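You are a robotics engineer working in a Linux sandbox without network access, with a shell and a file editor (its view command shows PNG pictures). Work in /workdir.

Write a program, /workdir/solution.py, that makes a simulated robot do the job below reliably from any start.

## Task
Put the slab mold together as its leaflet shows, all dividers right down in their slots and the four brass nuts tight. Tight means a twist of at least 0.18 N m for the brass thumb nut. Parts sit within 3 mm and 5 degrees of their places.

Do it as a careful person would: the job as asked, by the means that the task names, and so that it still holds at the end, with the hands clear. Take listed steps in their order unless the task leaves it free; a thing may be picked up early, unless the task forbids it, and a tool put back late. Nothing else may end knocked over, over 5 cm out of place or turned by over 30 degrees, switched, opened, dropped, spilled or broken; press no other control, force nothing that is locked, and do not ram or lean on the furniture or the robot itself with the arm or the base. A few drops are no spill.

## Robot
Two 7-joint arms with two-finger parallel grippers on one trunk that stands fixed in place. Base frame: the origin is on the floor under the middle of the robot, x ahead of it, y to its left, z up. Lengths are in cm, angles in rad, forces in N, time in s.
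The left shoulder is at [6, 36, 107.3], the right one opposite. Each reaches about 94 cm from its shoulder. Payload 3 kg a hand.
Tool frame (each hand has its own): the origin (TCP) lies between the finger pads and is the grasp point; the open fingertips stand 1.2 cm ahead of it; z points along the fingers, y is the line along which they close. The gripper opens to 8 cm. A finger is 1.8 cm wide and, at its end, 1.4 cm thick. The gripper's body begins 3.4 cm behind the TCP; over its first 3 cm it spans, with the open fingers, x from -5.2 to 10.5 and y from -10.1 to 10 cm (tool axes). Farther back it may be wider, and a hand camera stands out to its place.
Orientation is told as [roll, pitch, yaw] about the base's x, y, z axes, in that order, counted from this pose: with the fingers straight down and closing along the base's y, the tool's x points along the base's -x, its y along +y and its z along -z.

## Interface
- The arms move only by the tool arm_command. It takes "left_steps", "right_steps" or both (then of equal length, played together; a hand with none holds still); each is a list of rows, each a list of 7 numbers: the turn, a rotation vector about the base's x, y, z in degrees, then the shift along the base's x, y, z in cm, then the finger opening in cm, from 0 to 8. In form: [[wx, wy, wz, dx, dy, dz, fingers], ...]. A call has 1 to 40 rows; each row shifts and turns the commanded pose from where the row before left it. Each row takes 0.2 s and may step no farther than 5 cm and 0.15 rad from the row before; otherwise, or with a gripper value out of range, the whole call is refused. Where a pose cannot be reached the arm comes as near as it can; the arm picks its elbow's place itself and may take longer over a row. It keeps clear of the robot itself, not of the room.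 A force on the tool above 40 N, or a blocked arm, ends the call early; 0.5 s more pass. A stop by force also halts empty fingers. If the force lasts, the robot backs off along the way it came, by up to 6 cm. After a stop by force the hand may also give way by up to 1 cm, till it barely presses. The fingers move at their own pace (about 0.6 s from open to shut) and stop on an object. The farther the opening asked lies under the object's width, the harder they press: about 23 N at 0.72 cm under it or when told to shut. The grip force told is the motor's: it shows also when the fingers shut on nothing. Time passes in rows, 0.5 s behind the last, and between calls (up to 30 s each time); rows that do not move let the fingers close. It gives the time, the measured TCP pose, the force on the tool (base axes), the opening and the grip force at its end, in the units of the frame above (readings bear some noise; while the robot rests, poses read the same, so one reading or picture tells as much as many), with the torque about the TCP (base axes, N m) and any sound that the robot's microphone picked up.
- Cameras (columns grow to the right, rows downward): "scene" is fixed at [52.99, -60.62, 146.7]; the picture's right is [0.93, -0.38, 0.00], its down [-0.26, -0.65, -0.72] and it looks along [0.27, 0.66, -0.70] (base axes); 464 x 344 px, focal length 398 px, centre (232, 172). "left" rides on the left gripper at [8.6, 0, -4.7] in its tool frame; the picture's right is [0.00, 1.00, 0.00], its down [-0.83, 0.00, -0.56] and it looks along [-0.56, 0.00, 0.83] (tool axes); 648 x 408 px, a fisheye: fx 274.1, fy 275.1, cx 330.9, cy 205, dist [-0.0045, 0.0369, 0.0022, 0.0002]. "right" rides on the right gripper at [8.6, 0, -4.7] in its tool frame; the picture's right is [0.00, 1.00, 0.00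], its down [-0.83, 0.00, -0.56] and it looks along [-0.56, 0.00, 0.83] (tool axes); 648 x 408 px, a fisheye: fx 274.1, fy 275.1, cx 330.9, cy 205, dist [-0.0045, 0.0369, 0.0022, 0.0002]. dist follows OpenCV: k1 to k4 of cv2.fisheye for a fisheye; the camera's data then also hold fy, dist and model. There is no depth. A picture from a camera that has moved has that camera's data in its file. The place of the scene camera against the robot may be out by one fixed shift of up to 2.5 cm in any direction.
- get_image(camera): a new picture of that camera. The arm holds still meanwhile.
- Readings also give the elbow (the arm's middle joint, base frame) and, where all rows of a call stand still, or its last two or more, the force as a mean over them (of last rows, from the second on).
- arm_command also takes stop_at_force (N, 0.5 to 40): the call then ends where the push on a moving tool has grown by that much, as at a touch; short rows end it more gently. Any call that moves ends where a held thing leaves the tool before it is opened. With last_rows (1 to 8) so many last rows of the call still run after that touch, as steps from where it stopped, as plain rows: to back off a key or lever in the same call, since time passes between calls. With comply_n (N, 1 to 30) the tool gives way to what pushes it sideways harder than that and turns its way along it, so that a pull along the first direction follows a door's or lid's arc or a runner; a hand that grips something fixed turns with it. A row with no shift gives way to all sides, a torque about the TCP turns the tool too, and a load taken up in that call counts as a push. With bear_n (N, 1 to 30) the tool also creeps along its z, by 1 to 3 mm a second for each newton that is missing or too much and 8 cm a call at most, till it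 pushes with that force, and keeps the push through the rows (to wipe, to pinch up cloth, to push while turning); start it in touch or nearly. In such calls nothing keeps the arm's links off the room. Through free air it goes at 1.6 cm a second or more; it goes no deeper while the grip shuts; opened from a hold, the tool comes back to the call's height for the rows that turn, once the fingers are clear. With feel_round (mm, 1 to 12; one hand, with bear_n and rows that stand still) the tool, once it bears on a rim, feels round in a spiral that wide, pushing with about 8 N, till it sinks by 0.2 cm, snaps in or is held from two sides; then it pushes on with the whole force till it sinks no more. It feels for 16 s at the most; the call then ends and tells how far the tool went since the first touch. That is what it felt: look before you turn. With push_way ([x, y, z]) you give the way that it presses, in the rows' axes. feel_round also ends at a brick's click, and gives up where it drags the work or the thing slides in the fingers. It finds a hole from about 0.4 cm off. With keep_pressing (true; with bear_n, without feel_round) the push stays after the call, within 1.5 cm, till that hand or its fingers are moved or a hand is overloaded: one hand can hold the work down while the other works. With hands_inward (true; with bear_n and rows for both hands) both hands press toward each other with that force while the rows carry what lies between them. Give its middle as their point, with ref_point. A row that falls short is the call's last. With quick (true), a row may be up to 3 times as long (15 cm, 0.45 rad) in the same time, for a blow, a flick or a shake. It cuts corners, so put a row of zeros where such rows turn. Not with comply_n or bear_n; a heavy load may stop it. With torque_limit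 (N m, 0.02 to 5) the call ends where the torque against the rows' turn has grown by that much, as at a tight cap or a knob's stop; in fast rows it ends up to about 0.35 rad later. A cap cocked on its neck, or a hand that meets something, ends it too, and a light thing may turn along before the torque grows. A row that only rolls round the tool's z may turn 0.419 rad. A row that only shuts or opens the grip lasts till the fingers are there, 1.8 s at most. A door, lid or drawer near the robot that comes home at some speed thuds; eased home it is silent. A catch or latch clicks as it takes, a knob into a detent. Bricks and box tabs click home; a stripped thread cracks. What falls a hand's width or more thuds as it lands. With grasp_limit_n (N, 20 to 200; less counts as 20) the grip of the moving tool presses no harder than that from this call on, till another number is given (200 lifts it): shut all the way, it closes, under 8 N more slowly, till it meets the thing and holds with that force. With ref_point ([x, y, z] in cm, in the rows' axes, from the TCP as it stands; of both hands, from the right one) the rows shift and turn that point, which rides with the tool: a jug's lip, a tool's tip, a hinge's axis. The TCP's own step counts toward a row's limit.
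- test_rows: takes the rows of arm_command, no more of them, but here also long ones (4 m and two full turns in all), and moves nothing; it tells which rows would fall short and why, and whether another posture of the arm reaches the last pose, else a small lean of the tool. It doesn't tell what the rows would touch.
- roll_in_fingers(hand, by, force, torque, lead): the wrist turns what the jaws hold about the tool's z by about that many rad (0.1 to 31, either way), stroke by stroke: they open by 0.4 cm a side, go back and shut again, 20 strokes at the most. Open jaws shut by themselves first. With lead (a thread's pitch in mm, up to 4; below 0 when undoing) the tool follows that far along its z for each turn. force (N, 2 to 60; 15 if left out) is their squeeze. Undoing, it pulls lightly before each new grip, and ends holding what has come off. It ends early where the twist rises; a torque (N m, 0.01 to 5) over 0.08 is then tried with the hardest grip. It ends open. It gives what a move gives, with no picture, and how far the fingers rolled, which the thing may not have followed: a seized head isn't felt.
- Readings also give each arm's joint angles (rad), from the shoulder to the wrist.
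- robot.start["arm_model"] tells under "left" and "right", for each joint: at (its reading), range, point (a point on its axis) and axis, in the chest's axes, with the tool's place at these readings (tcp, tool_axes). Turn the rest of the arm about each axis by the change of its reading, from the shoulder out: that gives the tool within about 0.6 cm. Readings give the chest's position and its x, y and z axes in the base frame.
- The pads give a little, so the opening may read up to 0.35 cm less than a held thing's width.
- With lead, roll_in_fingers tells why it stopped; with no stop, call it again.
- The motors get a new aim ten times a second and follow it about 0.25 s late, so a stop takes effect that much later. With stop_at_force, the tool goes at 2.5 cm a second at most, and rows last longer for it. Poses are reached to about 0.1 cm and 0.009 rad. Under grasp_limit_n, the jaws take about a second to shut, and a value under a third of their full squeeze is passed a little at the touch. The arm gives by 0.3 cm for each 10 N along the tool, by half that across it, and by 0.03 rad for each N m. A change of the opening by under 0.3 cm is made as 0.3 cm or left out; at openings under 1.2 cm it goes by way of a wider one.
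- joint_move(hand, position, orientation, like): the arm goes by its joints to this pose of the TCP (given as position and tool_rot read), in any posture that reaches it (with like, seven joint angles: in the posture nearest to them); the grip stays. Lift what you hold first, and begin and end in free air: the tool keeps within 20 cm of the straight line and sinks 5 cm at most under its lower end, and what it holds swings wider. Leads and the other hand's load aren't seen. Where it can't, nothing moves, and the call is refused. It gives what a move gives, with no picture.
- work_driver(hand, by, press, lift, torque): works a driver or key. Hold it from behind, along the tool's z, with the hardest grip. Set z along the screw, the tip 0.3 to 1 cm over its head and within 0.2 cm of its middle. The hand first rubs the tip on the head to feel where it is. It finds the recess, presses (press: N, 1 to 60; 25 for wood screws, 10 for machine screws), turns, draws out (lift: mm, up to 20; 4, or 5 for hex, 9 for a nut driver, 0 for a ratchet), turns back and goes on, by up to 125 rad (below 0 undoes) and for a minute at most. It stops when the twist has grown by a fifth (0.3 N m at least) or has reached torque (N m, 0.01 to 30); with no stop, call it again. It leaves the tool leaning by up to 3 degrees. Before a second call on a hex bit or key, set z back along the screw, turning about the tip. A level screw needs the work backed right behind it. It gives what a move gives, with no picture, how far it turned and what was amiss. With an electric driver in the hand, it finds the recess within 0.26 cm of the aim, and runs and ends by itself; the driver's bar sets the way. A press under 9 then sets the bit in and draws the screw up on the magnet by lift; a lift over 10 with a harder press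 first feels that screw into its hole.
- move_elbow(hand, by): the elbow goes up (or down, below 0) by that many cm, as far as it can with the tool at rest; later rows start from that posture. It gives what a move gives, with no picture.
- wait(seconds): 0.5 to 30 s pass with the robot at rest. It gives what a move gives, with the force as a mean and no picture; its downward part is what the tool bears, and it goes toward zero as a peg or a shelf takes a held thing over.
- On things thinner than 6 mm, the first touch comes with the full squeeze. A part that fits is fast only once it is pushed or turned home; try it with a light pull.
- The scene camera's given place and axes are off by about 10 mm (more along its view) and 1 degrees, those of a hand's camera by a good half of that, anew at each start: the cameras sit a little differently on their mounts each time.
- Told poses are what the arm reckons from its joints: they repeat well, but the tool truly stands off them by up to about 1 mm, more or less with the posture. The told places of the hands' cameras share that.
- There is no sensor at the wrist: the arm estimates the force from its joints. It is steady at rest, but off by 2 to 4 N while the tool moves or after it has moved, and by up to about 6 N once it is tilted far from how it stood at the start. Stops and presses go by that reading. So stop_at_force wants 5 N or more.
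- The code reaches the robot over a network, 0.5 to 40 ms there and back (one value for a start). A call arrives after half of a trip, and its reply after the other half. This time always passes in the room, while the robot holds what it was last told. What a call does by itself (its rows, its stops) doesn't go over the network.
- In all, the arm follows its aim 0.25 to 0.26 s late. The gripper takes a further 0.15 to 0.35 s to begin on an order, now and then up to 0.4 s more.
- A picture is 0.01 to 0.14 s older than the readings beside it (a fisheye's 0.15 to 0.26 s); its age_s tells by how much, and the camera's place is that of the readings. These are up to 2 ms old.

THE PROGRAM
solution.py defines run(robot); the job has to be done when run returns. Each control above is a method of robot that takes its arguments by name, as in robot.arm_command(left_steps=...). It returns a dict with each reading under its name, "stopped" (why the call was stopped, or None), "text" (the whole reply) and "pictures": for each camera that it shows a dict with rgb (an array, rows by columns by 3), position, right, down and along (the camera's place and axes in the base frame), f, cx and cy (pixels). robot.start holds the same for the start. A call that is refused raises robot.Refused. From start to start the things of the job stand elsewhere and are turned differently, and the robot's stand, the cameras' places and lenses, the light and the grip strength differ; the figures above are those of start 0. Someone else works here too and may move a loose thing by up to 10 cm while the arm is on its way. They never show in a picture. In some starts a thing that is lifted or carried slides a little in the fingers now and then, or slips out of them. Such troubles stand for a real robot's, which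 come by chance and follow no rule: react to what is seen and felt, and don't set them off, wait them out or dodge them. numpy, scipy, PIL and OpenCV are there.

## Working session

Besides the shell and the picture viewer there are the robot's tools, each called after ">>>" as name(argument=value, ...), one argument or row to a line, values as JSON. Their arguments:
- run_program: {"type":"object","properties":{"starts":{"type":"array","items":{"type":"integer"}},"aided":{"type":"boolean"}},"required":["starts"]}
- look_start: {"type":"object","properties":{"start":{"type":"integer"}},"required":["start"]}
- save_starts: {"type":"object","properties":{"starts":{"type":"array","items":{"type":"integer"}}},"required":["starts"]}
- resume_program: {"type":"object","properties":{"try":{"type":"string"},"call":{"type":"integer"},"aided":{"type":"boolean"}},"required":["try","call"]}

Start 0 reads:
time: 0.0
left_position: [47.71, 32.46, 107.98]
left_tool_rot: [0.003, 0.0, 0.0]
left_ft_force: [0.0, 0.0, 0.0]
left_moment: [0.0, 0.0, 0.0]
left_grip_width: 7.99
left_gripper_force: 0.1
left_joint angles: [-0.019, -0.4, 0.098, 2.463, 0.04, 1.079, 0.052]
left_elbow: [1.3, 35.11, 139.58]
right_position: [53.6, -10.73, 102.99]
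right_tool_rot: [0.0, 0.0, 0.002]
right_ft_force: [0.0, 0.0, 0.0]
right_moment: [0.0, 0.0, 0.0]
right_grip_width: 7.99
right_gripper_force: 0.0
right_joint angles: [0.415, 0.017, 0.073, 2.159, -0.002, 0.965, 0.489]
right_elbow: [13.79, -31.91, 138.8]
chest position: [0.0, -0.01, 107.29]
chest axes: [[1.0, 0.0004, 0.0], [-0.0004, 1.0, 0.0], [0.0, 0.0, 1.0]]
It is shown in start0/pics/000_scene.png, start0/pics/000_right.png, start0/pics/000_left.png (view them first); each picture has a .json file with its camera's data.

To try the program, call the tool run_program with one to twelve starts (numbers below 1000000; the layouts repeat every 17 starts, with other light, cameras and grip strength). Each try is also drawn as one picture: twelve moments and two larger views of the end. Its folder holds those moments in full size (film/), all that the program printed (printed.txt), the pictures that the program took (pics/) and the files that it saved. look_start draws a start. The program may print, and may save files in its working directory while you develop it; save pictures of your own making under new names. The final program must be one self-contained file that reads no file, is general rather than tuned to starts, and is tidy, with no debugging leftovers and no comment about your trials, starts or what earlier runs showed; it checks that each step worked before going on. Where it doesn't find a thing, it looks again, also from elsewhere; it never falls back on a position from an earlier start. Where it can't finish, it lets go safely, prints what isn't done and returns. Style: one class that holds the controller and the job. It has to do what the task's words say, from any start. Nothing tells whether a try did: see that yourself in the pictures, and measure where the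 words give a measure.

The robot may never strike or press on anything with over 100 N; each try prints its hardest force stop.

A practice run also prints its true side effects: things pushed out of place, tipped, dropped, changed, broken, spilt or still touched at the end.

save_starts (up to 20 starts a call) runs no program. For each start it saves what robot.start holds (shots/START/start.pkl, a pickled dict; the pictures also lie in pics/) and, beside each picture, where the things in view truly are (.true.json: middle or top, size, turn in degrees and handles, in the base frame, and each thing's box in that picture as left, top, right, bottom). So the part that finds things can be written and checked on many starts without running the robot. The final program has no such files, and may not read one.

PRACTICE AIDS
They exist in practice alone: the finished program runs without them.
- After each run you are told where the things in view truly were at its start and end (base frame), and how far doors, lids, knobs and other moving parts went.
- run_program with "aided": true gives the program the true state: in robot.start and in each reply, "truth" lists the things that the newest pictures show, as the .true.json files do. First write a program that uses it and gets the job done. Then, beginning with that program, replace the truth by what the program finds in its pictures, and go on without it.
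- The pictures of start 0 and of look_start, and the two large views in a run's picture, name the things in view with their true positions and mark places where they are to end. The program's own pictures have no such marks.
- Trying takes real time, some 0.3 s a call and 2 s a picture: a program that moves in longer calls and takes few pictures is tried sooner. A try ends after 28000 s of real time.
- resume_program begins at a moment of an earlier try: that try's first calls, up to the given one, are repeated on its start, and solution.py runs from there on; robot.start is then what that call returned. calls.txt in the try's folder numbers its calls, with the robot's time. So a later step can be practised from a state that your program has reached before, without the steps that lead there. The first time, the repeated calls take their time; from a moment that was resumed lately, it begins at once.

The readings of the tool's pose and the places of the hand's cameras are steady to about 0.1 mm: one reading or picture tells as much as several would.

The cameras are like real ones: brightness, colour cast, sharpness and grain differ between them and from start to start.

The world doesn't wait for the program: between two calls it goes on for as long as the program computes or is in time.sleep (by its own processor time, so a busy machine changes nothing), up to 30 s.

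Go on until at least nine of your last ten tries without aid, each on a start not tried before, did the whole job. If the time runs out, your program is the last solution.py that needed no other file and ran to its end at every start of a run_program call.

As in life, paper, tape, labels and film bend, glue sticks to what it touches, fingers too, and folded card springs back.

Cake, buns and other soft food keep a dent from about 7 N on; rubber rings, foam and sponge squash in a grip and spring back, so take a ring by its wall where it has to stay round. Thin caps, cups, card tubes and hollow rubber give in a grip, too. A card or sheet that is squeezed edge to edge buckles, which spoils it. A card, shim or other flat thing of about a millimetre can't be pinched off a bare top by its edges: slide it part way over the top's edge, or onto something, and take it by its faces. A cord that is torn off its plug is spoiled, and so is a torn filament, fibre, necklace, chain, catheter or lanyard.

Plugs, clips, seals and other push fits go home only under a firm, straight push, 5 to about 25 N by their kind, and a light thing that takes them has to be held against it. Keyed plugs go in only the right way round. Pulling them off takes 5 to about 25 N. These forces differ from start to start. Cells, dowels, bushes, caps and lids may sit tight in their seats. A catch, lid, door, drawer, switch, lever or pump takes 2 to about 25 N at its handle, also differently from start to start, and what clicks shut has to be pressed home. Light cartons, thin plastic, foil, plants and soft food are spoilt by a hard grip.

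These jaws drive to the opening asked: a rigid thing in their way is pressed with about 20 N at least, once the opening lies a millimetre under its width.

```bash
cd /workdir; ls -laR . | head -50; cat start0/pics/*.json; nproc; free -g; python3 -V
```

```text
.:
total 16
drwxr-xr-x  4 agent agent 4096 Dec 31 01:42 .
drwxr-xr-x 22 root  root  4096 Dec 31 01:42 ..
drwxr-xr-x  2 agent agent 4096 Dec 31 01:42 pics
drwxr-xr-x  3 agent agent 4096 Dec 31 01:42 start0

./pics:
total 8
drwxr-xr-x 2 agent agent 4096 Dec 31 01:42 .
drwxr-xr-x 4 agent agent 4096 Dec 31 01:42 ..

./start0:
total 12
drwxr-xr-x 3 agent agent 4096 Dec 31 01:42 .
drwxr-xr-x 4 agent agent 4096 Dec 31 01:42 ..
drwxr-xr-x 2 agent agent 4096 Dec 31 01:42 pics

./start0/pics:
total 1016
drwxr-xr-x 2 agent agent   4096 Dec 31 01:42 .
drwxr-xr-x 3 agent agent   4096 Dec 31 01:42 ..
-rw-r--r-- 1 agent agent    267 Jan  1  1970 000_left.json
-rw-r--r-- 1 agent agent 393030 Jan  1  1970 000_left.png
-rw-r--r-- 1 agent agent    263 Jan  1  1970 000_right.json
-rw-r--r-- 1 agent agent 323711 Jan  1  1970 000_right.png
-rw-r--r-- 1 agent agent    195 Jan  1  1970 000_scene.json
-rw-r--r-- 1 agent agent 295705 Jan  1  1970 000_scene.png
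{"position": [39.09, 32.44, 112.76], "right": [0.0009, 1.0, 0.0027], "down": [0.8284, -0.0023, 0.5603], "along": [0.5603, 0.0017, -0.8284], "f": 274.1, "cx": 330.9, "cy": 205.0, "fy": 275.1, "dist": [-0.0045, 0.0369, 0.0022, 0.0002], "model": "fisheye", "age_s": 0.2}{"position": [44.99, -10.81, 107.74], "right": [-0.0001, 1.0, -0.0], "down": [0.8279, 0.0001, 0.561], "along": [0.561, 0.0, -0.8279], "f": 274.1, "cx": 330.9, "cy": 205.0, "fy": 275.1, "dist": [-0.0045, 0.0369, 0.0022, 0.0002], "model": "fisheye", "age_s": 0.227}{"position": [52.99, -60.62, 146.7], "right": [0.9258, -0.3781, 0.0], "down": [-0.264, -0.6465, -0.7158], "along": [0.2706, 0.6626, -0.6983], "f": 398.1, "cx": 232.0, "cy": 172.0, "age_s": 0.097}2
               total        used        free      shared  buff/cache   available
Mem:               3           0           3           0           0           3
Swap:              0           0           0
Python 3.13.15
```

View /workdir/start0/pics/000_scene.png

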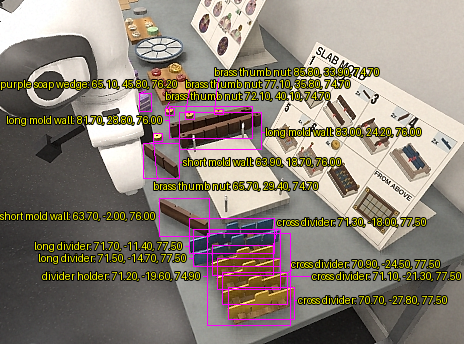

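View /workdir/start0/pics/000_right.png

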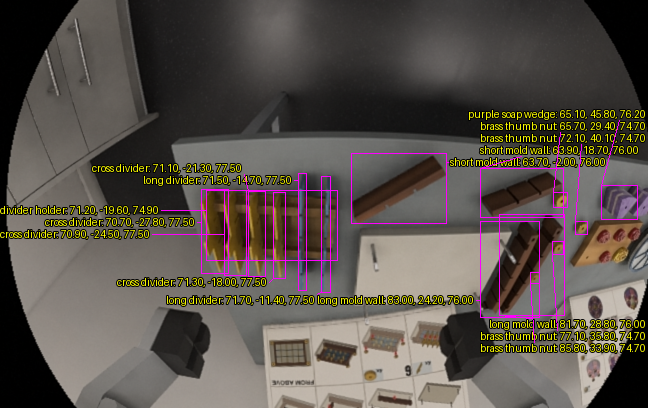

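View /workdir/start0/pics/000_left.png

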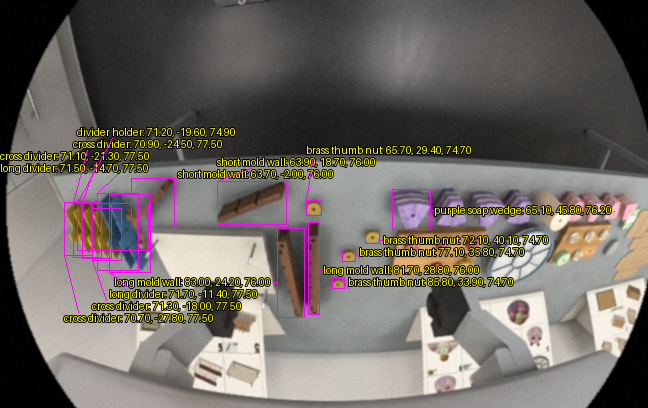

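>>> save_starts(
  starts=[0,1,2,3,4,5,6,7,8,9,10,11,12,13,14,15,16],
)

```text
shots/0: start.pkl, pics/000_scene.true.json, pics/000_right.true.json, pics/000_left.true.json
shots/1: start.pkl, pics/000_scene.true.json, pics/000_right.true.json, pics/000_left.true.json
shots/2: start.pkl, pics/000_scene.true.json, pics/000_right.true.json, pics/000_left.true.json
shots/3: start.pkl, pics/000_scene.true.json, pics/000_right.true.json, pics/000_left.true.json
shots/4: start.pkl, pics/000_scene.true.json, pics/000_right.true.json, pics/000_left.true.json
shots/5: start.pkl, pics/000_scene.true.json, pics/000_right.true.json, pics/000_left.true.json
shots/6: start.pkl, pics/000_scene.true.json, pics/000_right.true.json, pics/000_left.true.json
shots/7: start.pkl, pics/000_scene.true.json, pics/000_right.true.json, pics/000_left.true.json
shots/8: start.pkl, pics/000_scene.true.json, pics/000_right.true.json, pics/000_left.true.json
shots/9: start.pkl, pics/000_scene.true.json, pics/000_right.true.json, pics/000_left.true.json
shots/10: start.pkl, pics/000_scene.true.json, pics/000_right.true.json, pics/000_left.true.json
shots/11: start.pkl, pics/000_scene.true.json, pics/000_right.true.json, pics/000_left.true.json
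shots/12: start.pkl, pics/000_scene.true.json, pics/000_right.true.json, pics/000_left.true.json
shots/13: start.pkl, pics/000_scene.true.json, pics/000_right.true.json, pics/000_left.true.json
shots/14: start.pkl, pics/000_scene.true.json, pics/000_right.true.json, pics/000_left.true.json
shots/15: start.pkl, pics/000_scene.true.json, pics/000_right.true.json, pics/000_left.true.json
shots/16: start.pkl, pics/000_scene.true.json, pics/000_right.true.json, pics/000_left.true.json
```

```bash
cd /workdir; ls -R shots/0; cat shots/0/pics/000_scene.true.json; echo; python3 -c "
import pickle
s=pickle.load(open('shots/0/start.pkl','rb'))
for k,v in s.items():
    if k=='pictures':
        for c,p in v.items(): print(c,{a:(b if a!='rgb' else b.shape) for a,b in p.items()})
    else: print(k,v)
"; python3 -c "import cv2,scipy,numpy; print(cv2.__version__,scipy.__version__,numpy.__version__)"; pip list 2>/dev/null
```

```text
shots/0:
pics
start.pkl

shots/0/pics:
000_left.json
000_left.png
000_left.true.json
000_right.json
000_right.png
000_right.true.json
000_scene.json
000_scene.png
000_scene.true.json
{"time_s": 0.0, "things": [{"name": "long mold wall", "centre": [83.0, 24.2, 76.0], "size": [24.4, 1.8, 4.0], "yaw": 3.0, "tilt": 0, "foot_top_z": [74.0, 78.0], "box": [179, 112, 261, 149]}, {"name": "short mold wall", "centre": [63.7, -2.0, 76.0], "size": [13.0, 1.2, 4.0], "yaw": 125.0, "tilt": 0, "foot_top_z": [74.0, 78.0], "box": [159, 198, 209, 236]}, {"name": "long divider", "centre": [71.7, -11.4, 77.5], "size": [18.8, 0.3, 5.9], "yaw": -3.0, "tilt": 0, "foot_top_z": [74.6, 80.5], "box": [189, 218, 274, 253]}, {"name": "long mold wall", "centre": [81.7, 28.8, 76.0], "size": [24.4, 1.8, 4.0], "yaw": -2.0, "tilt": 0, "foot_top_z": [74.0, 78.0], "box": [169, 106, 252, 138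]}, {"name": "short mold wall", "centre": [63.9, 18.7, 76.0], "size": [13.0, 1.2, 4.0], "yaw": -67.0, "tilt": 0, "foot_top_z": [74.0, 78.0], "box": [143, 143, 179, 178]}, {"name": "long divider", "centre": [71.5, -14.7, 77.5], "size": [18.8, 0.3, 5.9], "yaw": -3.0, "tilt": 0, "foot_top_z": [74.6, 80.5], "box": [193, 229, 280, 266]}, {"name": "cross divider", "centre": [71.3, -18.0, 77.5], "size": [13.0, 0.3, 5.9], "yaw": -3.0, "tilt": 0, "foot_top_z": [74.6, 80.5], "box": [212, 245, 273, 275]}, {"name": "cross divider", "centre": [71.1, -21.3, 77.5], "size": [13.0, 0.3, 5.9], "yaw": -3.0, "tilt": 0, "foot_top_z": [74.6, 80.5], "box": [217, 258, 280, 289]}, {"name": "cross divider", "centre": [70.9, -24.5, 77.5], "size": [13.0, 0.3, 5.9], "yaw": -3.0, "tilt": 0, "foot_top_z": [74.6, 80.5], "box": [222, 272, 287, 304]}, {"name": "cross divider", "centre": [70.7, -27.8, 77.5], "size": [13.0, 0.3, 5.9], "yaw": -3.0, "tilt": 0, "foot_top_z": [74.6, 80.5], "box": [228, 287, 294, 319]}, {"name": "brass thumb nut", "centre": [72.1, 40.1, 74.7], "size": [2.6, 2.6, 1.4], "yaw": 162.0, "tilt": 0, "foot_top_z": [74.0, 75.4], "box": [165, 108, 174, 115]}, {"name": "brass thumb nut", "centre": [65.7, 29.4, 74.7], "size": [2.6, 2.6, 1.4], "yaw": 2.0, "tilt": 0, "foot_top_z": [74.0, 75.4], "box": [153, 133, 162, 141]}, {"name": "brass thumb nut", "centre": [77.1, 35.8, 74.7], "size": [2.6, 2.6, 1.4], "yaw": -150.0, "tilt": 0, "foot_top_z": [74.0, 75.4], "box": [185, 111, 194, 119]}, {"name": "brass thumb nut", "centre": [85.8, 33.9, 74.7], "size": [2.6, 2.6, 1.4], "yaw": 105.0, "tilt": 0, "foot_top_z": [74.0, 75.4], "box": [214, 109, 223, 114]}, {"name": "divider holder", "centre": [71.2, -19.6, 74.9], "size": [19.0, 11.2, 1.8], "yaw": -93.0, "tilt": 0, "foot_top_z": [74.0, 75.8], "box":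 [207, 233, 290, 325]}, {"name": "purple soap wedge", "centre": [65.1, 45.8, 76.2], "size": [5.0, 5.8, 4.5], "yaw": -179.0, "tilt": 0, "foot_top_z": [74.0, 78.5], "box": [139, 93, 151, 111]}]}
stopped None
text time: 0.0
left_position: [47.71, 32.46, 107.98]
left_tool_rot: [0.003, 0.0, 0.0]
left_ft_force: [0.0, 0.0, 0.0]
left_moment: [0.0, 0.0, 0.0]
left_grip_width: 7.99
left_gripper_force: 0.1
left_joint angles: [-0.019, -0.4, 0.098, 2.463, 0.04, 1.079, 0.052]
left_elbow: [1.3, 35.11, 139.58]
right_position: [53.6, -10.73, 102.99]
right_tool_rot: [0.0, 0.0, 0.002]
right_ft_force: [0.0, 0.0, 0.0]
right_moment: [0.0, 0.0, 0.0]
right_grip_width: 7.99
right_gripper_force: 0.0
right_joint angles: [0.415, 0.017, 0.073, 2.159, -0.002, 0.965, 0.489]
right_elbow: [13.79, -31.91, 138.8]
chest position: [0.0, -0.01, 107.29]
chest axes: [[1.0, 0.0004, 0.0], [-0.0004, 1.0, 0.0], [0.0, 0.0, 1.0]]
time 0.0
left_position [47.71, 32.46, 107.98]
left_tool_rot [0.003, 0.0, 0.0]
left_ft_force [0.0, 0.0, 0.0]
left_moment [0.0, 0.0, 0.0]
left_grip_width 7.99
left_gripper_force 0.1
left_joint angles [-0.019, -0.4, 0.098, 2.463, 0.04, 1.079, 0.052]
left_elbow [1.3, 35.11, 139.58]
right_position [53.6, -10.73, 102.99]
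right_tool_rot [0.0, 0.0, 0.002]
right_ft_force [0.0, 0.0, 0.0]
right_moment [0.0, 0.0, 0.0]
right_grip_width 7.99
right_gripper_force 0.0
right_joint angles [0.415, 0.017, 0.073, 2.159, -0.002, 0.965, 0.489]
right_elbow [13.79, -31.91, 138.8]
chest position [0.0, -0.01, 107.29]
chest axes [[1.0, 0.0004, 0.0], [-0.0004, 1.0, 0.0], [0.0, 0.0, 1.0]]
scene {'position': array([ 52.99, -60.62, 146.7 ]), 'right': array([ 0.9258, -0.3781,  0.    ]), 'down': array([-0.264 , -0.6465, -0.7158]), 'along': array([ 0.2706,  0.6626, -0.6983]), 'f': 398.1, 'cx': 232.0, 'cy': 172.0, 'age_s': 0.097, 'rgb': (344, 464, 3)}
right {'position': array([ 44.99, -10.81, 107.74]), 'right': array([-1.e-04,  1.e+00, -0.e+00]), 'down': array([8.279e-01, 1.000e-04, 5.610e-01]), 'along': array([ 0.561 ,  0.    , -0.8279]), 'f': 274.1, 'cx': 330.9, 'cy': 205.0, 'fy': 275.1, 'dist': array([-0.0045,  0.0369,  0.0022,  0.0002]), 'model': 'fisheye', 'age_s': 0.227, 'rgb': (408, 648, 3)}
left {'position': array([ 39.09,  32.44, 112.76]), 'right': array([9.0e-04, 1.0e+00, 2.7e-03]), 'down': array([ 0.8284, -0.0023,  0.5603]), 'along': array([ 0.5603,  0.0017, -0.8284]), 'f': 274.1, 'cx': 330.9, 'cy': 205.0, 'fy': 275.1, 'dist': array([-0.0045,  0.0369,  0.0022,  0.0002]), 'model': 'fisheye', 'age_s': 0.2, 'rgb': (408, 648, 3)}
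arm_model {'left': {'at': [-0.01868, -0.39951, 0.09721, 2.46231, 0.03962, 1.07809, 0.05166], 'range': [[-2.86234, 2.86234], [-1.72788, 1.72788], [-2.86234, 2.86234], [0.10472, 3.03687], [-2.86234, 2.86234], [-0.57596, 3.12414], [-3.64774, 2.07694]], 'point': [[6.0, 36.0, 0.0], [6.0, 36.0, 0.0], [-6.29, 35.77, 29.11], [1.29, 35.11, 32.31], [38.95, 32.85, 21.39], [38.95, 32.85, 21.39], [47.73, 32.42, 10.68]], 'axis': [[0.0, 0.0, -1.0], [-0.0186, 0.9998, 0.0], [0.389, 0.0073, -0.9212], [0.0708, 0.9968, 0.0377], [-0.8797, 0.0446, 0.4734], [0.0521, 0.9986, 0.0028], [0.0003, -0.0028, 1.0]], 'slides': [False, False, False, False, False, False, False], 'tcp': [47.73, 32.45, 0.68], 'tool_axes': [[-1.0, 0.0004, 0.0003], [0.0004, 1.0, 0.0028], [-0.0003, 0.0028, -1.0]]}, 'right': {'at': [0.41469, 0.01745, 0.07313, 2.15862, -0.00175, 0.96534, 0.48799], 'range': [[-2.86234, 2.86234], [-1.72788, 1.72788], [-2.86234, 2.86234], [0.10472, 3.03687], [-2.86234, 2.86234], [-0.57596, 3.12414], [-3.64774, 2.07694]], 'point': [[6.0, -36.0, 0.0], [6.0, -36.0, 0.0], [6.5, -35.78, 31.6], [13.79, -31.91, 31.45], [45.82, -14.9, 16.39], [45.82, -14.9, 16.39], [53.6, -10.76, 5.7]], 'axis': [[0.0, 0.0, 1.0], [-0.4029, 0.9152, 0.0], [0.0159, 0.007, 0.9999], [-0.4686, 0.8834, 0.0013], [0.7262, 0.3861, -0.5689], [-0.4695, 0.8829, -0.0002], [0.0004, 0.0, -1.0]], 'slides': [False, False, False, False, False, False, False], 'tcp': [53.6, -10.76, -4.3], 'tool_axes': [[-1.0, -0.0008, -0.0004], [-0.0008, 1.0, 0.0], [0.0004, 0.0, -1.0]]}}
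4.12.0 1.16.1 2.3.5
```

```bash
cd /workdir; mkdir -p v; python3 -c "
from PIL import Image
im=Image.open('shots/0/pics/000_scene.png'); im.resize((464*3,344*3),Image.LANCZOS).save('v/a.png')
ims=[Image.open(f'shots/{i}/pics/000_scene.png') for i in range(17)]
for k in range(2):
    W=Image.new('RGB',(464*3,344*3))
    for j,i in enumerate(ims[k*9:k*9+9]): W.paste(i,((j%3)*464,(j//3)*344))
    W.save(f'v/m{k}.png')
"
python3 -c "
import json
for i in range(17):
    T={}
    for c in ['scene','left','right']:
        for t in json.load(open(f'shots/{i}/pics/000_{c}.true.json'))['things']:
            T[(t['name'],tuple(t['centre']))]=t
    print('---',i)
    print('; '.join(f\"{t['name'].replace(' mold','').replace('brass thumb ','').replace('ivider','iv')} {t['centre']} {t['yaw']:.0f}\" for k,t in sorted(T.items()) if 'divider' not in t['name'] or 'holder' in t['name']))
"
```

```text
--- 0
nut [65.7, 29.4, 74.7] 2; nut [72.1, 40.1, 74.7] 162; nut [77.1, 35.8, 74.7] -150; nut [85.8, 33.9, 74.7] 105; div holder [71.2, -19.6, 74.9] -93; long wall [81.7, 28.8, 76.0] -2; long wall [83.0, 24.2, 76.0] 3; purple soap wedge [65.1, 45.8, 76.2] -179; short wall [63.7, -2.0, 76.0] 125; short wall [63.9, 18.7, 76.0] -67
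--- 1
nut [61.4, 43.0, 74.7] -162; nut [67.6, 46.6, 74.7] 176; nut [76.3, 46.7, 74.7] 12; nut [88.0, 50.7, 74.7] 25; div holder [72.7, -10.2, 74.9] -95; long wall [81.0, 40.3, 76.0] 0; long wall [82.5, 34.9, 76.0] 6; purple soap wedge [65.1, 55.8, 76.2] -179; short wall [64.3, 23.2, 76.0] 129; short wall [68.3, 9.8, 76.0] -82
--- 2
nut [62.0, 33.9, 74.7] 78; nut [66.3, 38.8, 74.7] 113; nut [84.1, 41.6, 74.7] -68; nut [92.6, 39.2, 74.7] 148; div holder [78.5, -18.1, 74.9] -87; long wall [80.1, 26.6, 76.0] 0; long wall [81.8, 30.3, 76.0] 0; purple soap wedge [65.1, 45.8, 76.2] -179; short wall [63.0, 17.9, 76.0] 68; short wall [63.6, -6.6, 76.0] 64
--- 3
nut [59.5, 33.9, 74.7] 15; nut [73.4, 38.4, 74.7] 10; nut [84.0, 41.1, 74.7] -169; nut [92.4, 26.0, 74.7] 174; div holder [81.3, -19.4, 74.9] -81; long wall [70.4, 23.8, 76.0] -180; long wall [75.6, 30.4, 76.0] 8; purple soap wedge [65.1, 45.8, 76.2] -179; short wall [66.5, 0.9, 76.0] -86; short wall [67.6, -14.7, 76.0] -93
--- 4
nut [64.1, 35.5, 74.7] 170; nut [69.6, 35.3, 74.7] -112; nut [83.0, 38.0, 74.7] -151; nut [92.4, 36.8, 74.7] -104; long wall [78.3, 24.2, 76.0] 4; long wall [84.4, 29.7, 76.0] -2; purple soap wedge [65.1, 45.8, 76.2] -179; red soap peony [73.9, 47.9, 76.1] 50; short wall [59.2, 19.6, 76.0] 85; short wall [65.5, 5.4, 76.0] -113
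--- 5
nut [62.2, 34.0, 74.7] -159; nut [68.3, 36.1, 74.7] 111; nut [74.0, 36.6, 74.7] 130; nut [93.6, 32.0, 74.7] 83; div holder [72.0, -20.5, 74.9] -86; long wall [78.1, 29.6, 76.0] -3; long wall [79.4, 23.2, 76.0] -4; purple soap wedge [65.1, 45.8, 76.2] -179; short wall [63.3, 13.7, 76.0] 58; short wall [65.6, -2.3, 76.0] 84
--- 6
nut [61.2, 38.0, 74.7] -29; nut [71.8, 31.9, 74.7] 73; nut [72.7, 23.7, 74.7] -176; nut [74.6, 39.7, 74.7] 70; div holder [72.6, -19.7, 74.9] -105; long wall [87.7, 29.1, 76.0] -1; long wall [88.7, 23.4, 76.0] 2; purple soap wedge [65.1, 45.8, 76.2] -179; short wall [60.5, -7.7, 76.0] -83; short wall [63.0, 10.9, 76.0] 96
--- 7
nut [62.2, 35.4, 74.7] -113; nut [76.1, 38.3, 74.7] 97; nut [86.2, 32.7, 74.7] -50; nut [86.3, 39.7, 74.7] -177; long wall [79.3, 27.0, 76.0] -1; long wall [81.9, 22.9, 76.0] 1; purple soap wedge [64.7, 53.3, 76.2] 3; purple soap wedge [65.1, 45.8, 76.2] -179; short wall [63.0, -10.8, 76.0] -106; short wall [64.6, 12.4, 76.0] -62
--- 8
nut [63.0, 23.2, 74.7] 125; nut [66.5, 39.0, 74.7] -163; nut [76.7, 39.5, 74.7] -11; nut [90.9, 42.8, 74.7] -115; div holder [82.2, -17.5, 74.9] -91; long wall [81.1, 30.8, 76.0] 2; long wall [87.5, 25.7, 76.0] 1; purple soap wedge [65.1, 45.8, 76.2] -179; short wall [64.5, 14.4, 76.0] -135; short wall [67.3, -6.0, 76.0] 103
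--- 9
nut [65.6, 33.3, 74.7] -170; nut [73.7, 34.4, 74.7] 154; nut [81.4, 33.7, 74.7] -1; nut [87.3, 40.3, 74.7] 75; long wall [79.1, 24.3, 76.0] 1; long wall [82.3, 29.0, 76.0] 5; purple soap wedge [65.1, 45.8, 76.2] -179; red soap peony [73.9, 47.9, 76.1] 50; short wall [66.0, 13.1, 76.0] 78; short wall [90.8, -21.3, 76.0] 84
--- 10
nut [62.9, 26.0, 74.7] 163; nut [72.2, 35.9, 74.7] 37; nut [76.4, 28.5, 74.7] -159; nut [78.7, 34.4, 74.7] 9; div holder [74.9, -20.8, 74.9] -88; long wall [84.0, 23.7, 76.0] -3; long wall [93.1, 38.9, 76.0] 63; purple soap wedge [64.7, 68.3, 76.2] -2; short wall [63.6, 12.8, 76.0] -56; short wall [64.2, -5.2, 76.0] 34
--- 11
nut [70.6, 36.4, 74.7] -2; nut [75.3, 36.3, 74.7] -164; nut [80.5, 36.8, 74.7] 86; nut [92.3, 38.5, 74.7] 110; div holder [84.1, -19.9, 74.9] -77; long wall [79.2, 31.0, 76.0] -2; long wall [80.6, 25.0, 76.0] -9; purple soap wedge [65.1, 45.8, 76.2] -179; short wall [63.9, 18.8, 76.0] -84; short wall [66.3, -14.2, 76.0] 77
--- 12
nut [65.4, 35.0, 74.7] -111; nut [77.2, 34.9, 74.7] -25; nut [82.1, 41.0, 74.7] -25; nut [92.6, 37.3, 74.7] 74; div holder [70.5, -19.4, 74.9] -90; long wall [76.9, 25.5, 76.0] -2; long wall [81.0, 30.3, 76.0] 0; purple soap wedge [65.1, 45.8, 76.2] -179; short wall [58.2, 16.4, 76.0] -89; short wall [64.1, 8.8, 76.0] -62
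--- 13
nut [64.5, 38.9, 74.7] -25; nut [64.7, 32.3, 74.7] 127; nut [81.8, 38.2, 74.7] -93; nut [91.8, 38.1, 74.7] -27; div holder [83.1, -19.8, 74.9] -77; long wall [72.6, 25.5, 76.0] -173; long wall [85.6, 31.7, 76.0] 3; purple soap wedge [65.1, 45.8, 76.2] -179; short wall [63.5, 17.1, 76.0] 149; short wall [63.6, -15.9, 76.0] -73
--- 14
nut [65.0, 36.6, 74.7] 86; nut [71.1, 35.1, 74.7] 44; nut [79.3, 35.4, 74.7] -21; nut [91.2, 36.0, 74.7] 175; div holder [84.0, -19.6, 74.9] -86; long wall [78.3, 25.3, 76.0] 1; long wall [82.5, 29.3, 76.0] -1; purple soap wedge [65.1, 45.8, 76.2] -179; short wall [63.3, 13.3, 76.0] 145; short wall [65.5, -20.4, 76.0] 110
--- 15
nut [64.0, 25.0, 74.7] 115; nut [64.4, 37.8, 74.7] -128; nut [78.1, 40.9, 74.7] 67; nut [88.4, 39.3, 74.7] 112; long wall [77.3, 31.5, 76.0] 4; long wall [81.7, 24.9, 76.0] -5; purple soap wedge [64.7, 53.3, 76.2] 3; purple soap wedge [65.1, 45.8, 76.2] -179; short wall [63.7, -3.8, 76.0] -101; short wall [64.6, 12.6, 76.0] -124
--- 16
nut [62.1, 24.0, 74.7] -145; nut [73.8, 38.2, 74.7] -82; nut [78.8, 35.2, 74.7] -12; nut [83.8, 41.1, 74.7] 67; div holder [80.3, -20.1, 74.9] -86; long wall [80.8, 24.6, 76.0] 10; long wall [81.0, 30.3, 76.0] 0; purple soap wedge [65.1, 45.8, 76.2] -179; short wall [62.6, 4.6, 76.0] 97; short wall [65.4, -12.4, 76.0] 102
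```

View /workdir/v/a.png

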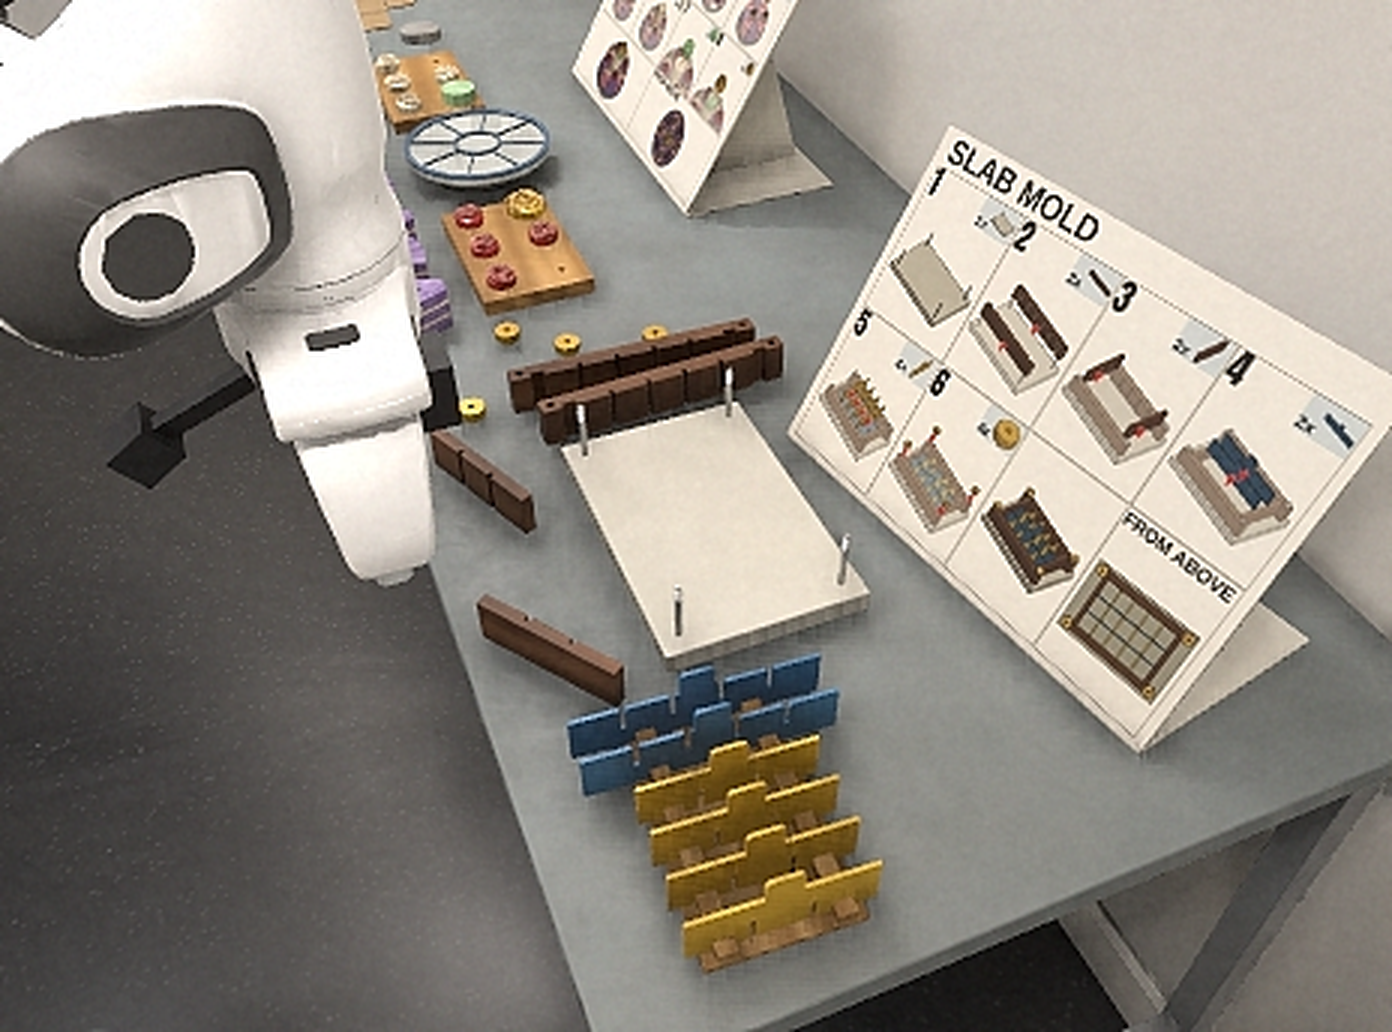

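View /workdir/v/m0.png

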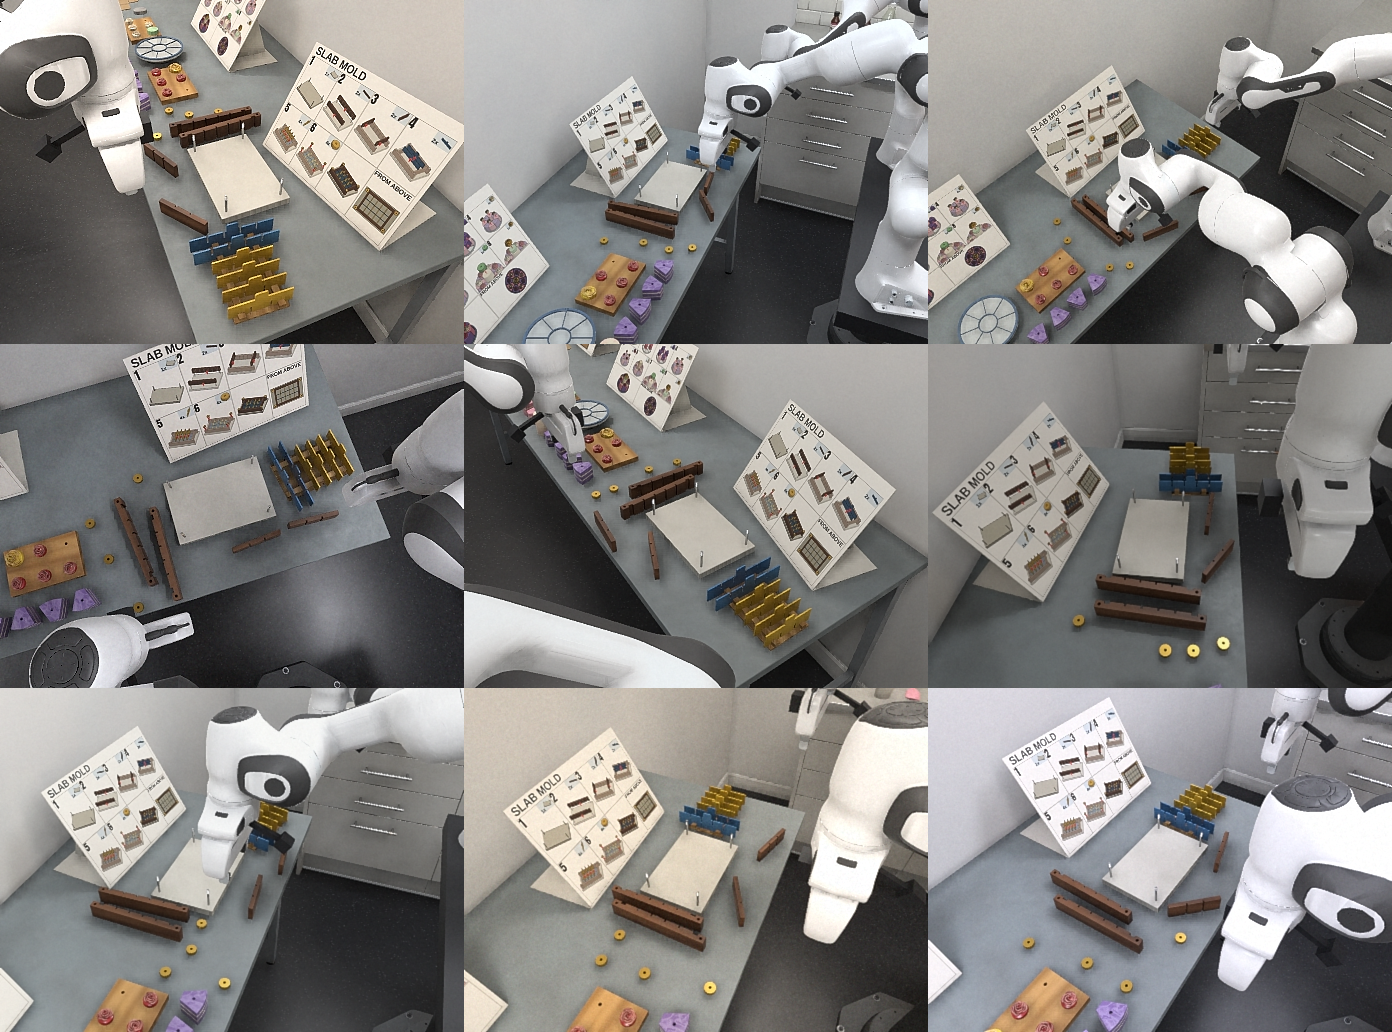

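View /workdir/v/m1.png

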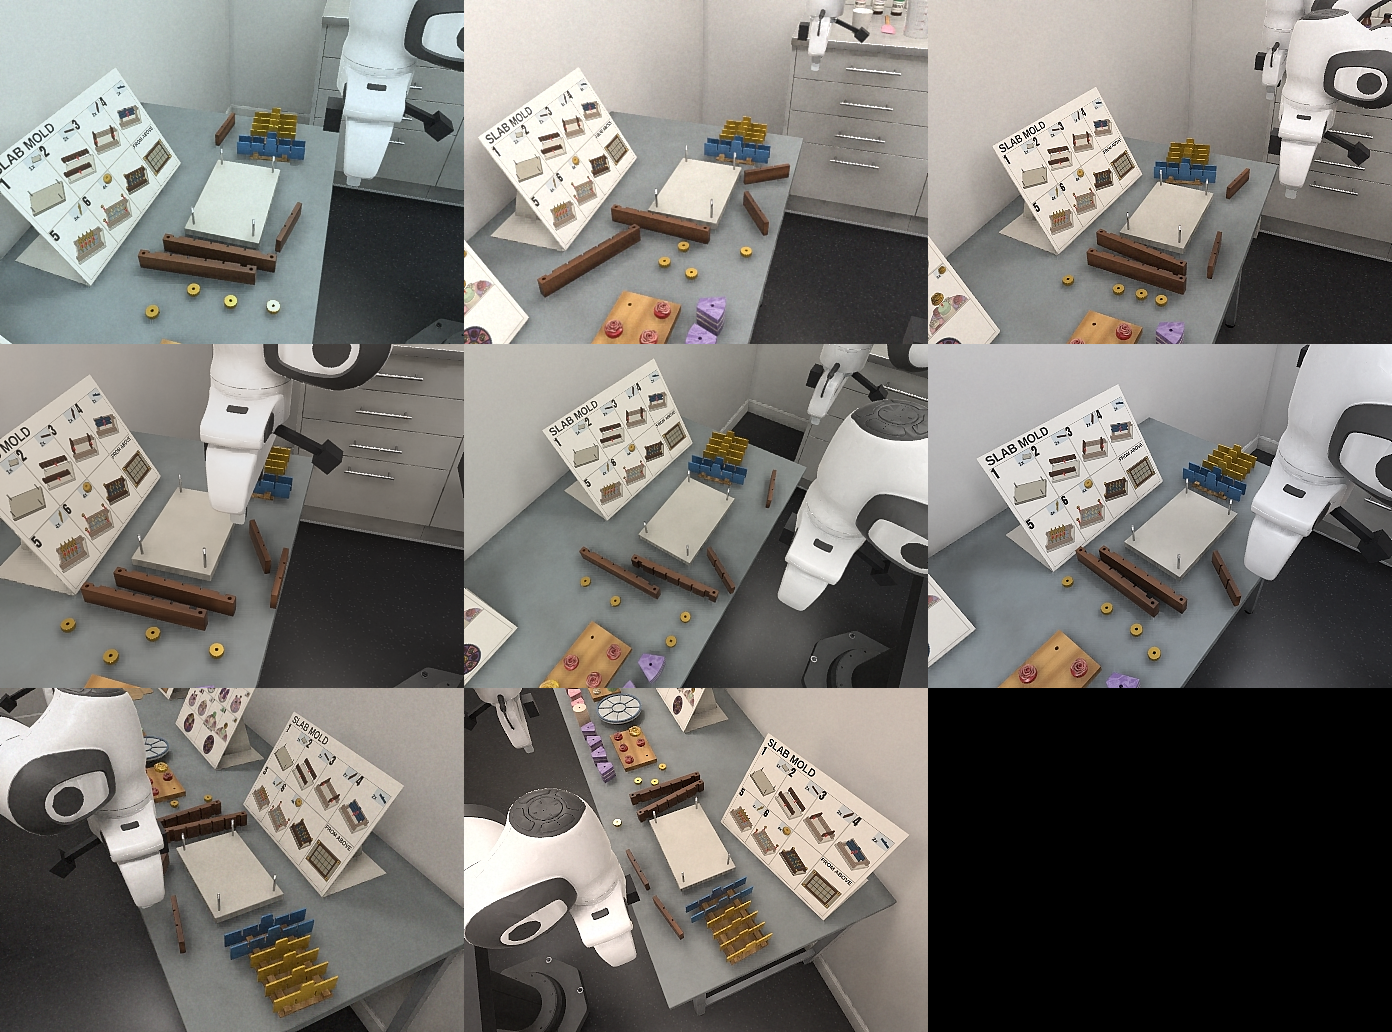

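>>> look_start(
  start=3,
)

```text
time: 0.0
left_position: [52.51, 27.71, 104.23]
left_tool_rot: [0.0, -0.002, -0.002]
left_ft_force: [0.0, 0.0, 0.0]
left_moment: [0.0, 0.0, 0.0]
left_grip_width: 7.99
left_gripper_force: 0.0
left_joint angles: [0.086, -0.192, 0.089, 2.363, 0.021, 0.967, 0.161]
left_elbow: [8.01, 35.1, 139.9]
right_position: [63.98, -21.65, 108.26]
right_tool_rot: [0.0, 0.0, 0.0]
right_ft_force: [0.0, 0.0, 0.0]
right_moment: [0.0, 0.0, 0.0]
right_grip_width: 7.99
right_gripper_force: 0.0
right_joint angles: [0.166, 0.14, 0.08, 1.861, -0.012, 1.141, 0.251]
right_elbow: [18.28, -33.3, 137.4]
chest position: [0.0, 0.0, 107.31]
chest axes: [[1.0, 0.0004, 0.0], [-0.0004, 1.0, 0.0], [0.0, 0.0, 1.0]]
pictures: runs/002_start3/pics/000_scene.png, runs/002_start3/pics/000_right.png, runs/002_start3/pics/000_left.png
```

```bash
cd /workdir; python3 -c "
import pickle, numpy as np
np.set_printoptions(precision=2,suppress=True,linewidth=200)
for i in range(17):
    s=pickle.load(open(f'shots/{i}/start.pkl','rb'))
    print(i,s['left_position'],s['left_tool_rot'],s['right_position'],s['right_tool_rot'],s['chest position'], s['pictures']['scene']['position'],[ (round(s['pictures'][c]['f'],1),s['pictures'][c]['rgb'].shape[:2]) for c in ['scene','left','right']])
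    print('    ',s['left_joint angles'],s['right_joint angles'], s['pictures']['left']['dist'],s['pictures']['right']['dist'])
"
```

```text
0 [47.71, 32.46, 107.98] [0.003, 0.0, 0.0] [53.6, -10.73, 102.99] [0.0, 0.0, 0.002] [0.0, -0.01, 107.29] [ 52.99 -60.62 146.7 ] [(398.1, (344, 464)), (274.1, (408, 648)), (274.1, (408, 648))]
     [-0.019, -0.4, 0.098, 2.463, 0.04, 1.079, 0.052] [0.415, 0.017, 0.073, 2.159, -0.002, 0.965, 0.489] [-0.    0.04  0.    0.  ] [-0.    0.04  0.    0.  ]
1 [56.22, 36.6, 105.88] [0.0, 0.0, 0.0] [53.87, -9.88, 99.87] [0.0, 0.0, 0.0] [-0.01, -0.02, 107.32] [ 22.61 140.89 178.72] [(472.6, (344, 464)), (274.1, (408, 648)), (274.1, (408, 648))]
     [-0.033, -0.12, 0.019, 2.243, 0.003, 1.019, -0.014] [0.414, 0.075, 0.087, 2.173, -0.009, 0.894, 0.506] [-0.    0.04  0.    0.  ] [-0.    0.04  0.    0.  ]
2 [58.72, 29.93, 105.57] [0.0, 0.0, 0.0] [64.53, -16.5, 105.01] [0.0, 0.0, 0.0] [-0.01, 0.02, 107.3] [  6.35  77.31 216.69] [(472.6, (344, 464)), (274.1, (408, 648)), (274.1, (408, 648))]
     [0.068, -0.033, 0.045, 2.15, 0.002, 1.026, 0.113] [0.241, 0.225, 0.087, 1.831, -0.023, 1.087, 0.337] [-0.    0.04  0.    0.  ] [-0.    0.04  0.    0.  ]
3 [52.51, 27.71, 104.23] [0.0, -0.002, -0.002] [63.98, -21.65, 108.26] [0.0, 0.0, 0.0] [0.0, 0.0, 107.31] [ 53.65  11.05 173.01] [(378.1, (344, 464)), (274.1, (408, 648)), (274.1, (408, 648))]
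     [0.086, -0.192, 0.089, 2.363, 0.021, 0.967, 0.161] [0.166, 0.14, 0.08, 1.861, -0.012, 1.141, 0.251] [-0.    0.04  0.    0.  ] [-0.    0.04  0.    0.  ]
4 [54.38, 25.25, 100.63] [-0.002, 0.0, 0.003] [39.57, -61.24, 102.29] [-0.002, 0.002, 0.005] [0.01, 0.01, 107.32] [ 25.21 -66.97 163.03] [(472.6, (344, 464)), (274.1, (408, 648)), (274.1, (408, 648))]
     [0.101, -0.075, 0.117, 2.335, 0.012, 0.88, 0.213] [-0.658, -0.325, 0.012, 2.552, 0.002, 0.915, -0.651] [-0.    0.04  0.    0.  ] [-0.    0.04  0.    0.  ]
5 [56.61, 32.07, 108.97] [0.0, 0.002, 0.0] [62.66, -22.32, 107.2] [0.0, 0.0, 0.0] [0.0, -0.01, 107.3] [ 71.13  65.16 146.53] [(344.6, (344, 464)), (274.1, (408, 648)), (274.1, (408, 648))]
     [0.017, -0.133, 0.059, 2.173, 0.009, 1.103, 0.072] [0.159, 0.105, 0.08, 1.936, -0.009, 1.101, 0.244] [-0.    0.04  0.    0.  ] [-0.    0.04  0.    0.  ]
6 [61.5, 31.77, 104.97] [0.0, 0.0, 0.002] [55.13, -16.48, 101.96] [0.0, 0.0, 0.0] [-0.01, -0.01, 107.31] [ 39.35  95.86 162.07] [(472.6, (344, 464)), (274.1, (408, 648)), (274.1, (408, 648))]
     [0.08, 0.047, -0.003, 2.066, 0.0, 1.028, 0.077] [0.305, 0.002, 0.073, 2.208, 0.0, 0.934, 0.379] [-0.    0.04  0.    0.  ] [-0.    0.04  0.    0.  ]
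7 [47.69, 27.88, 103.15] [0.0, 0.0, 0.002] [60.21, -13.56, 108.89] [0.0, 0.0, 0.0] [-0.01, -0.02, 107.31] [ 50.28  62.97 146.36] [(346.5, (344, 464)), (274.1, (408, 648)), (274.1, (408, 648))]
     [0.077, -0.323, 0.113, 2.524, 0.045, 0.939, 0.159] [0.307, 0.103, 0.087, 1.892, -0.01, 1.147, 0.4] [-0.    0.04  0.    0.  ] [-0.    0.04  0.    0.  ]
8 [46.74, 30.88, 98.56] [-0.002, 0.0, 0.003] [60.99, -16.68, 101.68] [0.0, 0.0, 0.0] [-0.01, 0.01, 107.3] [ 42.7   61.55 148.37] [(362.6, (344, 464)), (274.1, (408, 648)), (274.1, (408, 648))]
     [0.051, -0.291, 0.075, 2.628, 0.031, 0.805, 0.103] [0.258, 0.159, 0.082, 2.012, -0.016, 0.972, 0.349] [-0.    0.04  0.    0.  ] [-0.    0.04  0.    0.  ]
9 [56.47, 26.63, 107.94] [0.0, 0.0, 0.0] [39.25, -61.64, 105.69] [0.0, 0.0, 0.0] [0.01, 0.0, 107.3] [ 63.06  78.08 145.13] [(404.6, (344, 464)), (274.1, (408, 648)), (274.1, (408, 648))]
     [0.091, -0.108, 0.091, 2.173, 0.01, 1.075, 0.175] [-0.658, -0.37, 0.002, 2.499, 0.0, 1.012, -0.656] [-0.    0.04  0.    0.  ] [-0.    0.04  0.    0.  ]
10 [33.62, 67.58, 99.05] [0.0, 0.0, 0.0] [55.53, -12.98, 106.38] [0.0, 0.0, 0.002] [-0.02, -0.01, 107.3] [ 48.54 102.39 145.63] [(472.6, (344, 464)), (274.1, (408, 648)), (274.1, (408, 648))]
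     [-0.869, -0.271, 0.017, 2.594, 0.007, 0.819, -0.857] [0.365, 0.003, 0.07, 2.084, 0.0, 1.056, 0.435] [-0.    0.04  0.    0.  ] [-0.    0.04  0.    0.  ]
11 [48.09, 28.28, 106.6] [0.0, 0.0, 0.002] [59.24, -12.38, 107.36] [0.0, 0.002, 0.002] [0.01, 0.02, 107.3] [ 43.43 104.02 150.76] [(472.6, (344, 464)), (274.1, (408, 648)), (274.1, (408, 648))]
     [0.072, -0.356, 0.105, 2.459, 0.042, 1.037, 0.148] [0.332, 0.103, 0.089, 1.932, -0.01, 1.108, 0.422] [-0.    0.04  0.    0.  ] [-0.    0.04  0.    0.  ]
12 [61.65, 30.85, 106.69] [0.0, 0.0, 0.0] [63.25, -14.32, 107.41] [0.0, 0.0, 0.0] [-0.01, -0.01, 107.29] [ 52.78  75.12 140.26] [(435.3, (344, 464)), (274.1, (408, 648)), (274.1, (408, 648))]
     [0.096, 0.038, -0.003, 2.033, 0.0, 1.07, 0.093] [0.293, 0.19, 0.073, 1.815, -0.016, 1.136, 0.372] [-0.    0.04  0.    0.  ] [-0.    0.04  0.    0.  ]
13 [46.62, 23.79, 108.04] [0.001, 0.002, 0.001] [57.56, -16.53, 108.2] [0.0, -0.002, 0.0] [0.0, -0.01, 107.31] [ 49.13  51.93 157.07] [(328.4, (344, 464)), (274.1, (408, 648)), (274.1, (408, 648))]
     [0.129, -0.384, 0.152, 2.443, 0.065, 1.08, 0.241] [0.291, 0.002, 0.07, 2.039, 0.0, 1.101, 0.361] [-0.    0.04  0.    0.  ] [-0.    0.04  0.    0.  ]
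14 [51.58, 23.24, 105.24] [0.0, 0.0, 0.002] [64.38, -18.58, 107.47] [0.0, 0.0, 0.002] [-0.0, 0.01, 107.3] [ 45.04  60.04 144.46] [(354.8, (344, 464)), (274.1, (408, 648)), (274.1, (408, 648))]
     [0.155, -0.199, 0.113, 2.346, 0.026, 0.995, 0.253] [0.215, 0.182, 0.08, 1.824, -0.016, 1.136, 0.3] [-0.    0.04  0.    0.  ] [-0.    0.04  0.    0.  ]
15 [53.63, 37.2, 105.49] [0.0, -0.002, 0.0] [56.6, -12.11, 100.32] [0.0, 0.0, 0.002] [0.0, -0.0, 107.32] [ 53.48 -56.99 141.74] [(393.2, (344, 464)), (274.1, (408, 648)), (274.1, (408, 648))]
     [-0.028, -0.194, 0.003, 2.332, 0.002, 1.002, -0.026] [0.346, 0.11, 0.098, 2.115, -0.014, 0.916, 0.449] [-0.    0.04  0.    0.  ] [-0.    0.04  0.    0.  ]
16 [49.0, 32.5, 106.83] [0.0, 0.0, 0.002] [55.27, -19.42, 105.49] [0.0, 0.0, 0.003] [0.0, 0.01, 107.31] [ 61.53 -44.23 160.44] [(331.8, (344, 464)), (274.1, (408, 648)), (274.1, (408, 648))]
     [-0.012, -0.347, 0.089, 2.445, 0.035, 1.042, 0.056] [0.237, -0.065, 0.086, 2.189, 0.007, 1.018, 0.318] [-0.    0.04  0.    0.  ] [-0.    0.04  0.    0.  ]
```

View /workdir/runs/002_start3/pics/000_scene.png

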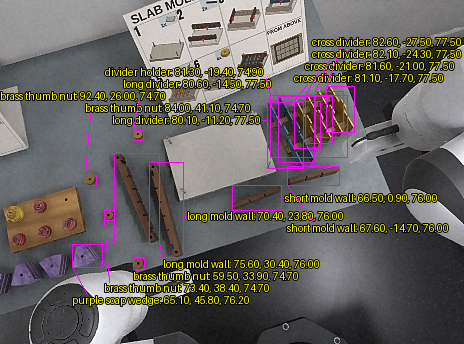

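```bash
cd /workdir; python3 -c "
from PIL import Image
ims=[Image.open(f'shots/{i}/pics/000_{c}.png') for i in [2,3,5] for c in ['right','left']]
W=Image.new('RGB',(648*2,408*3))
for j,i in enumerate(ims): W.paste(i,((j%2)*648,(j//2)*408))
W.save(f'v/a.png')
"
```

```text
(no output)
```

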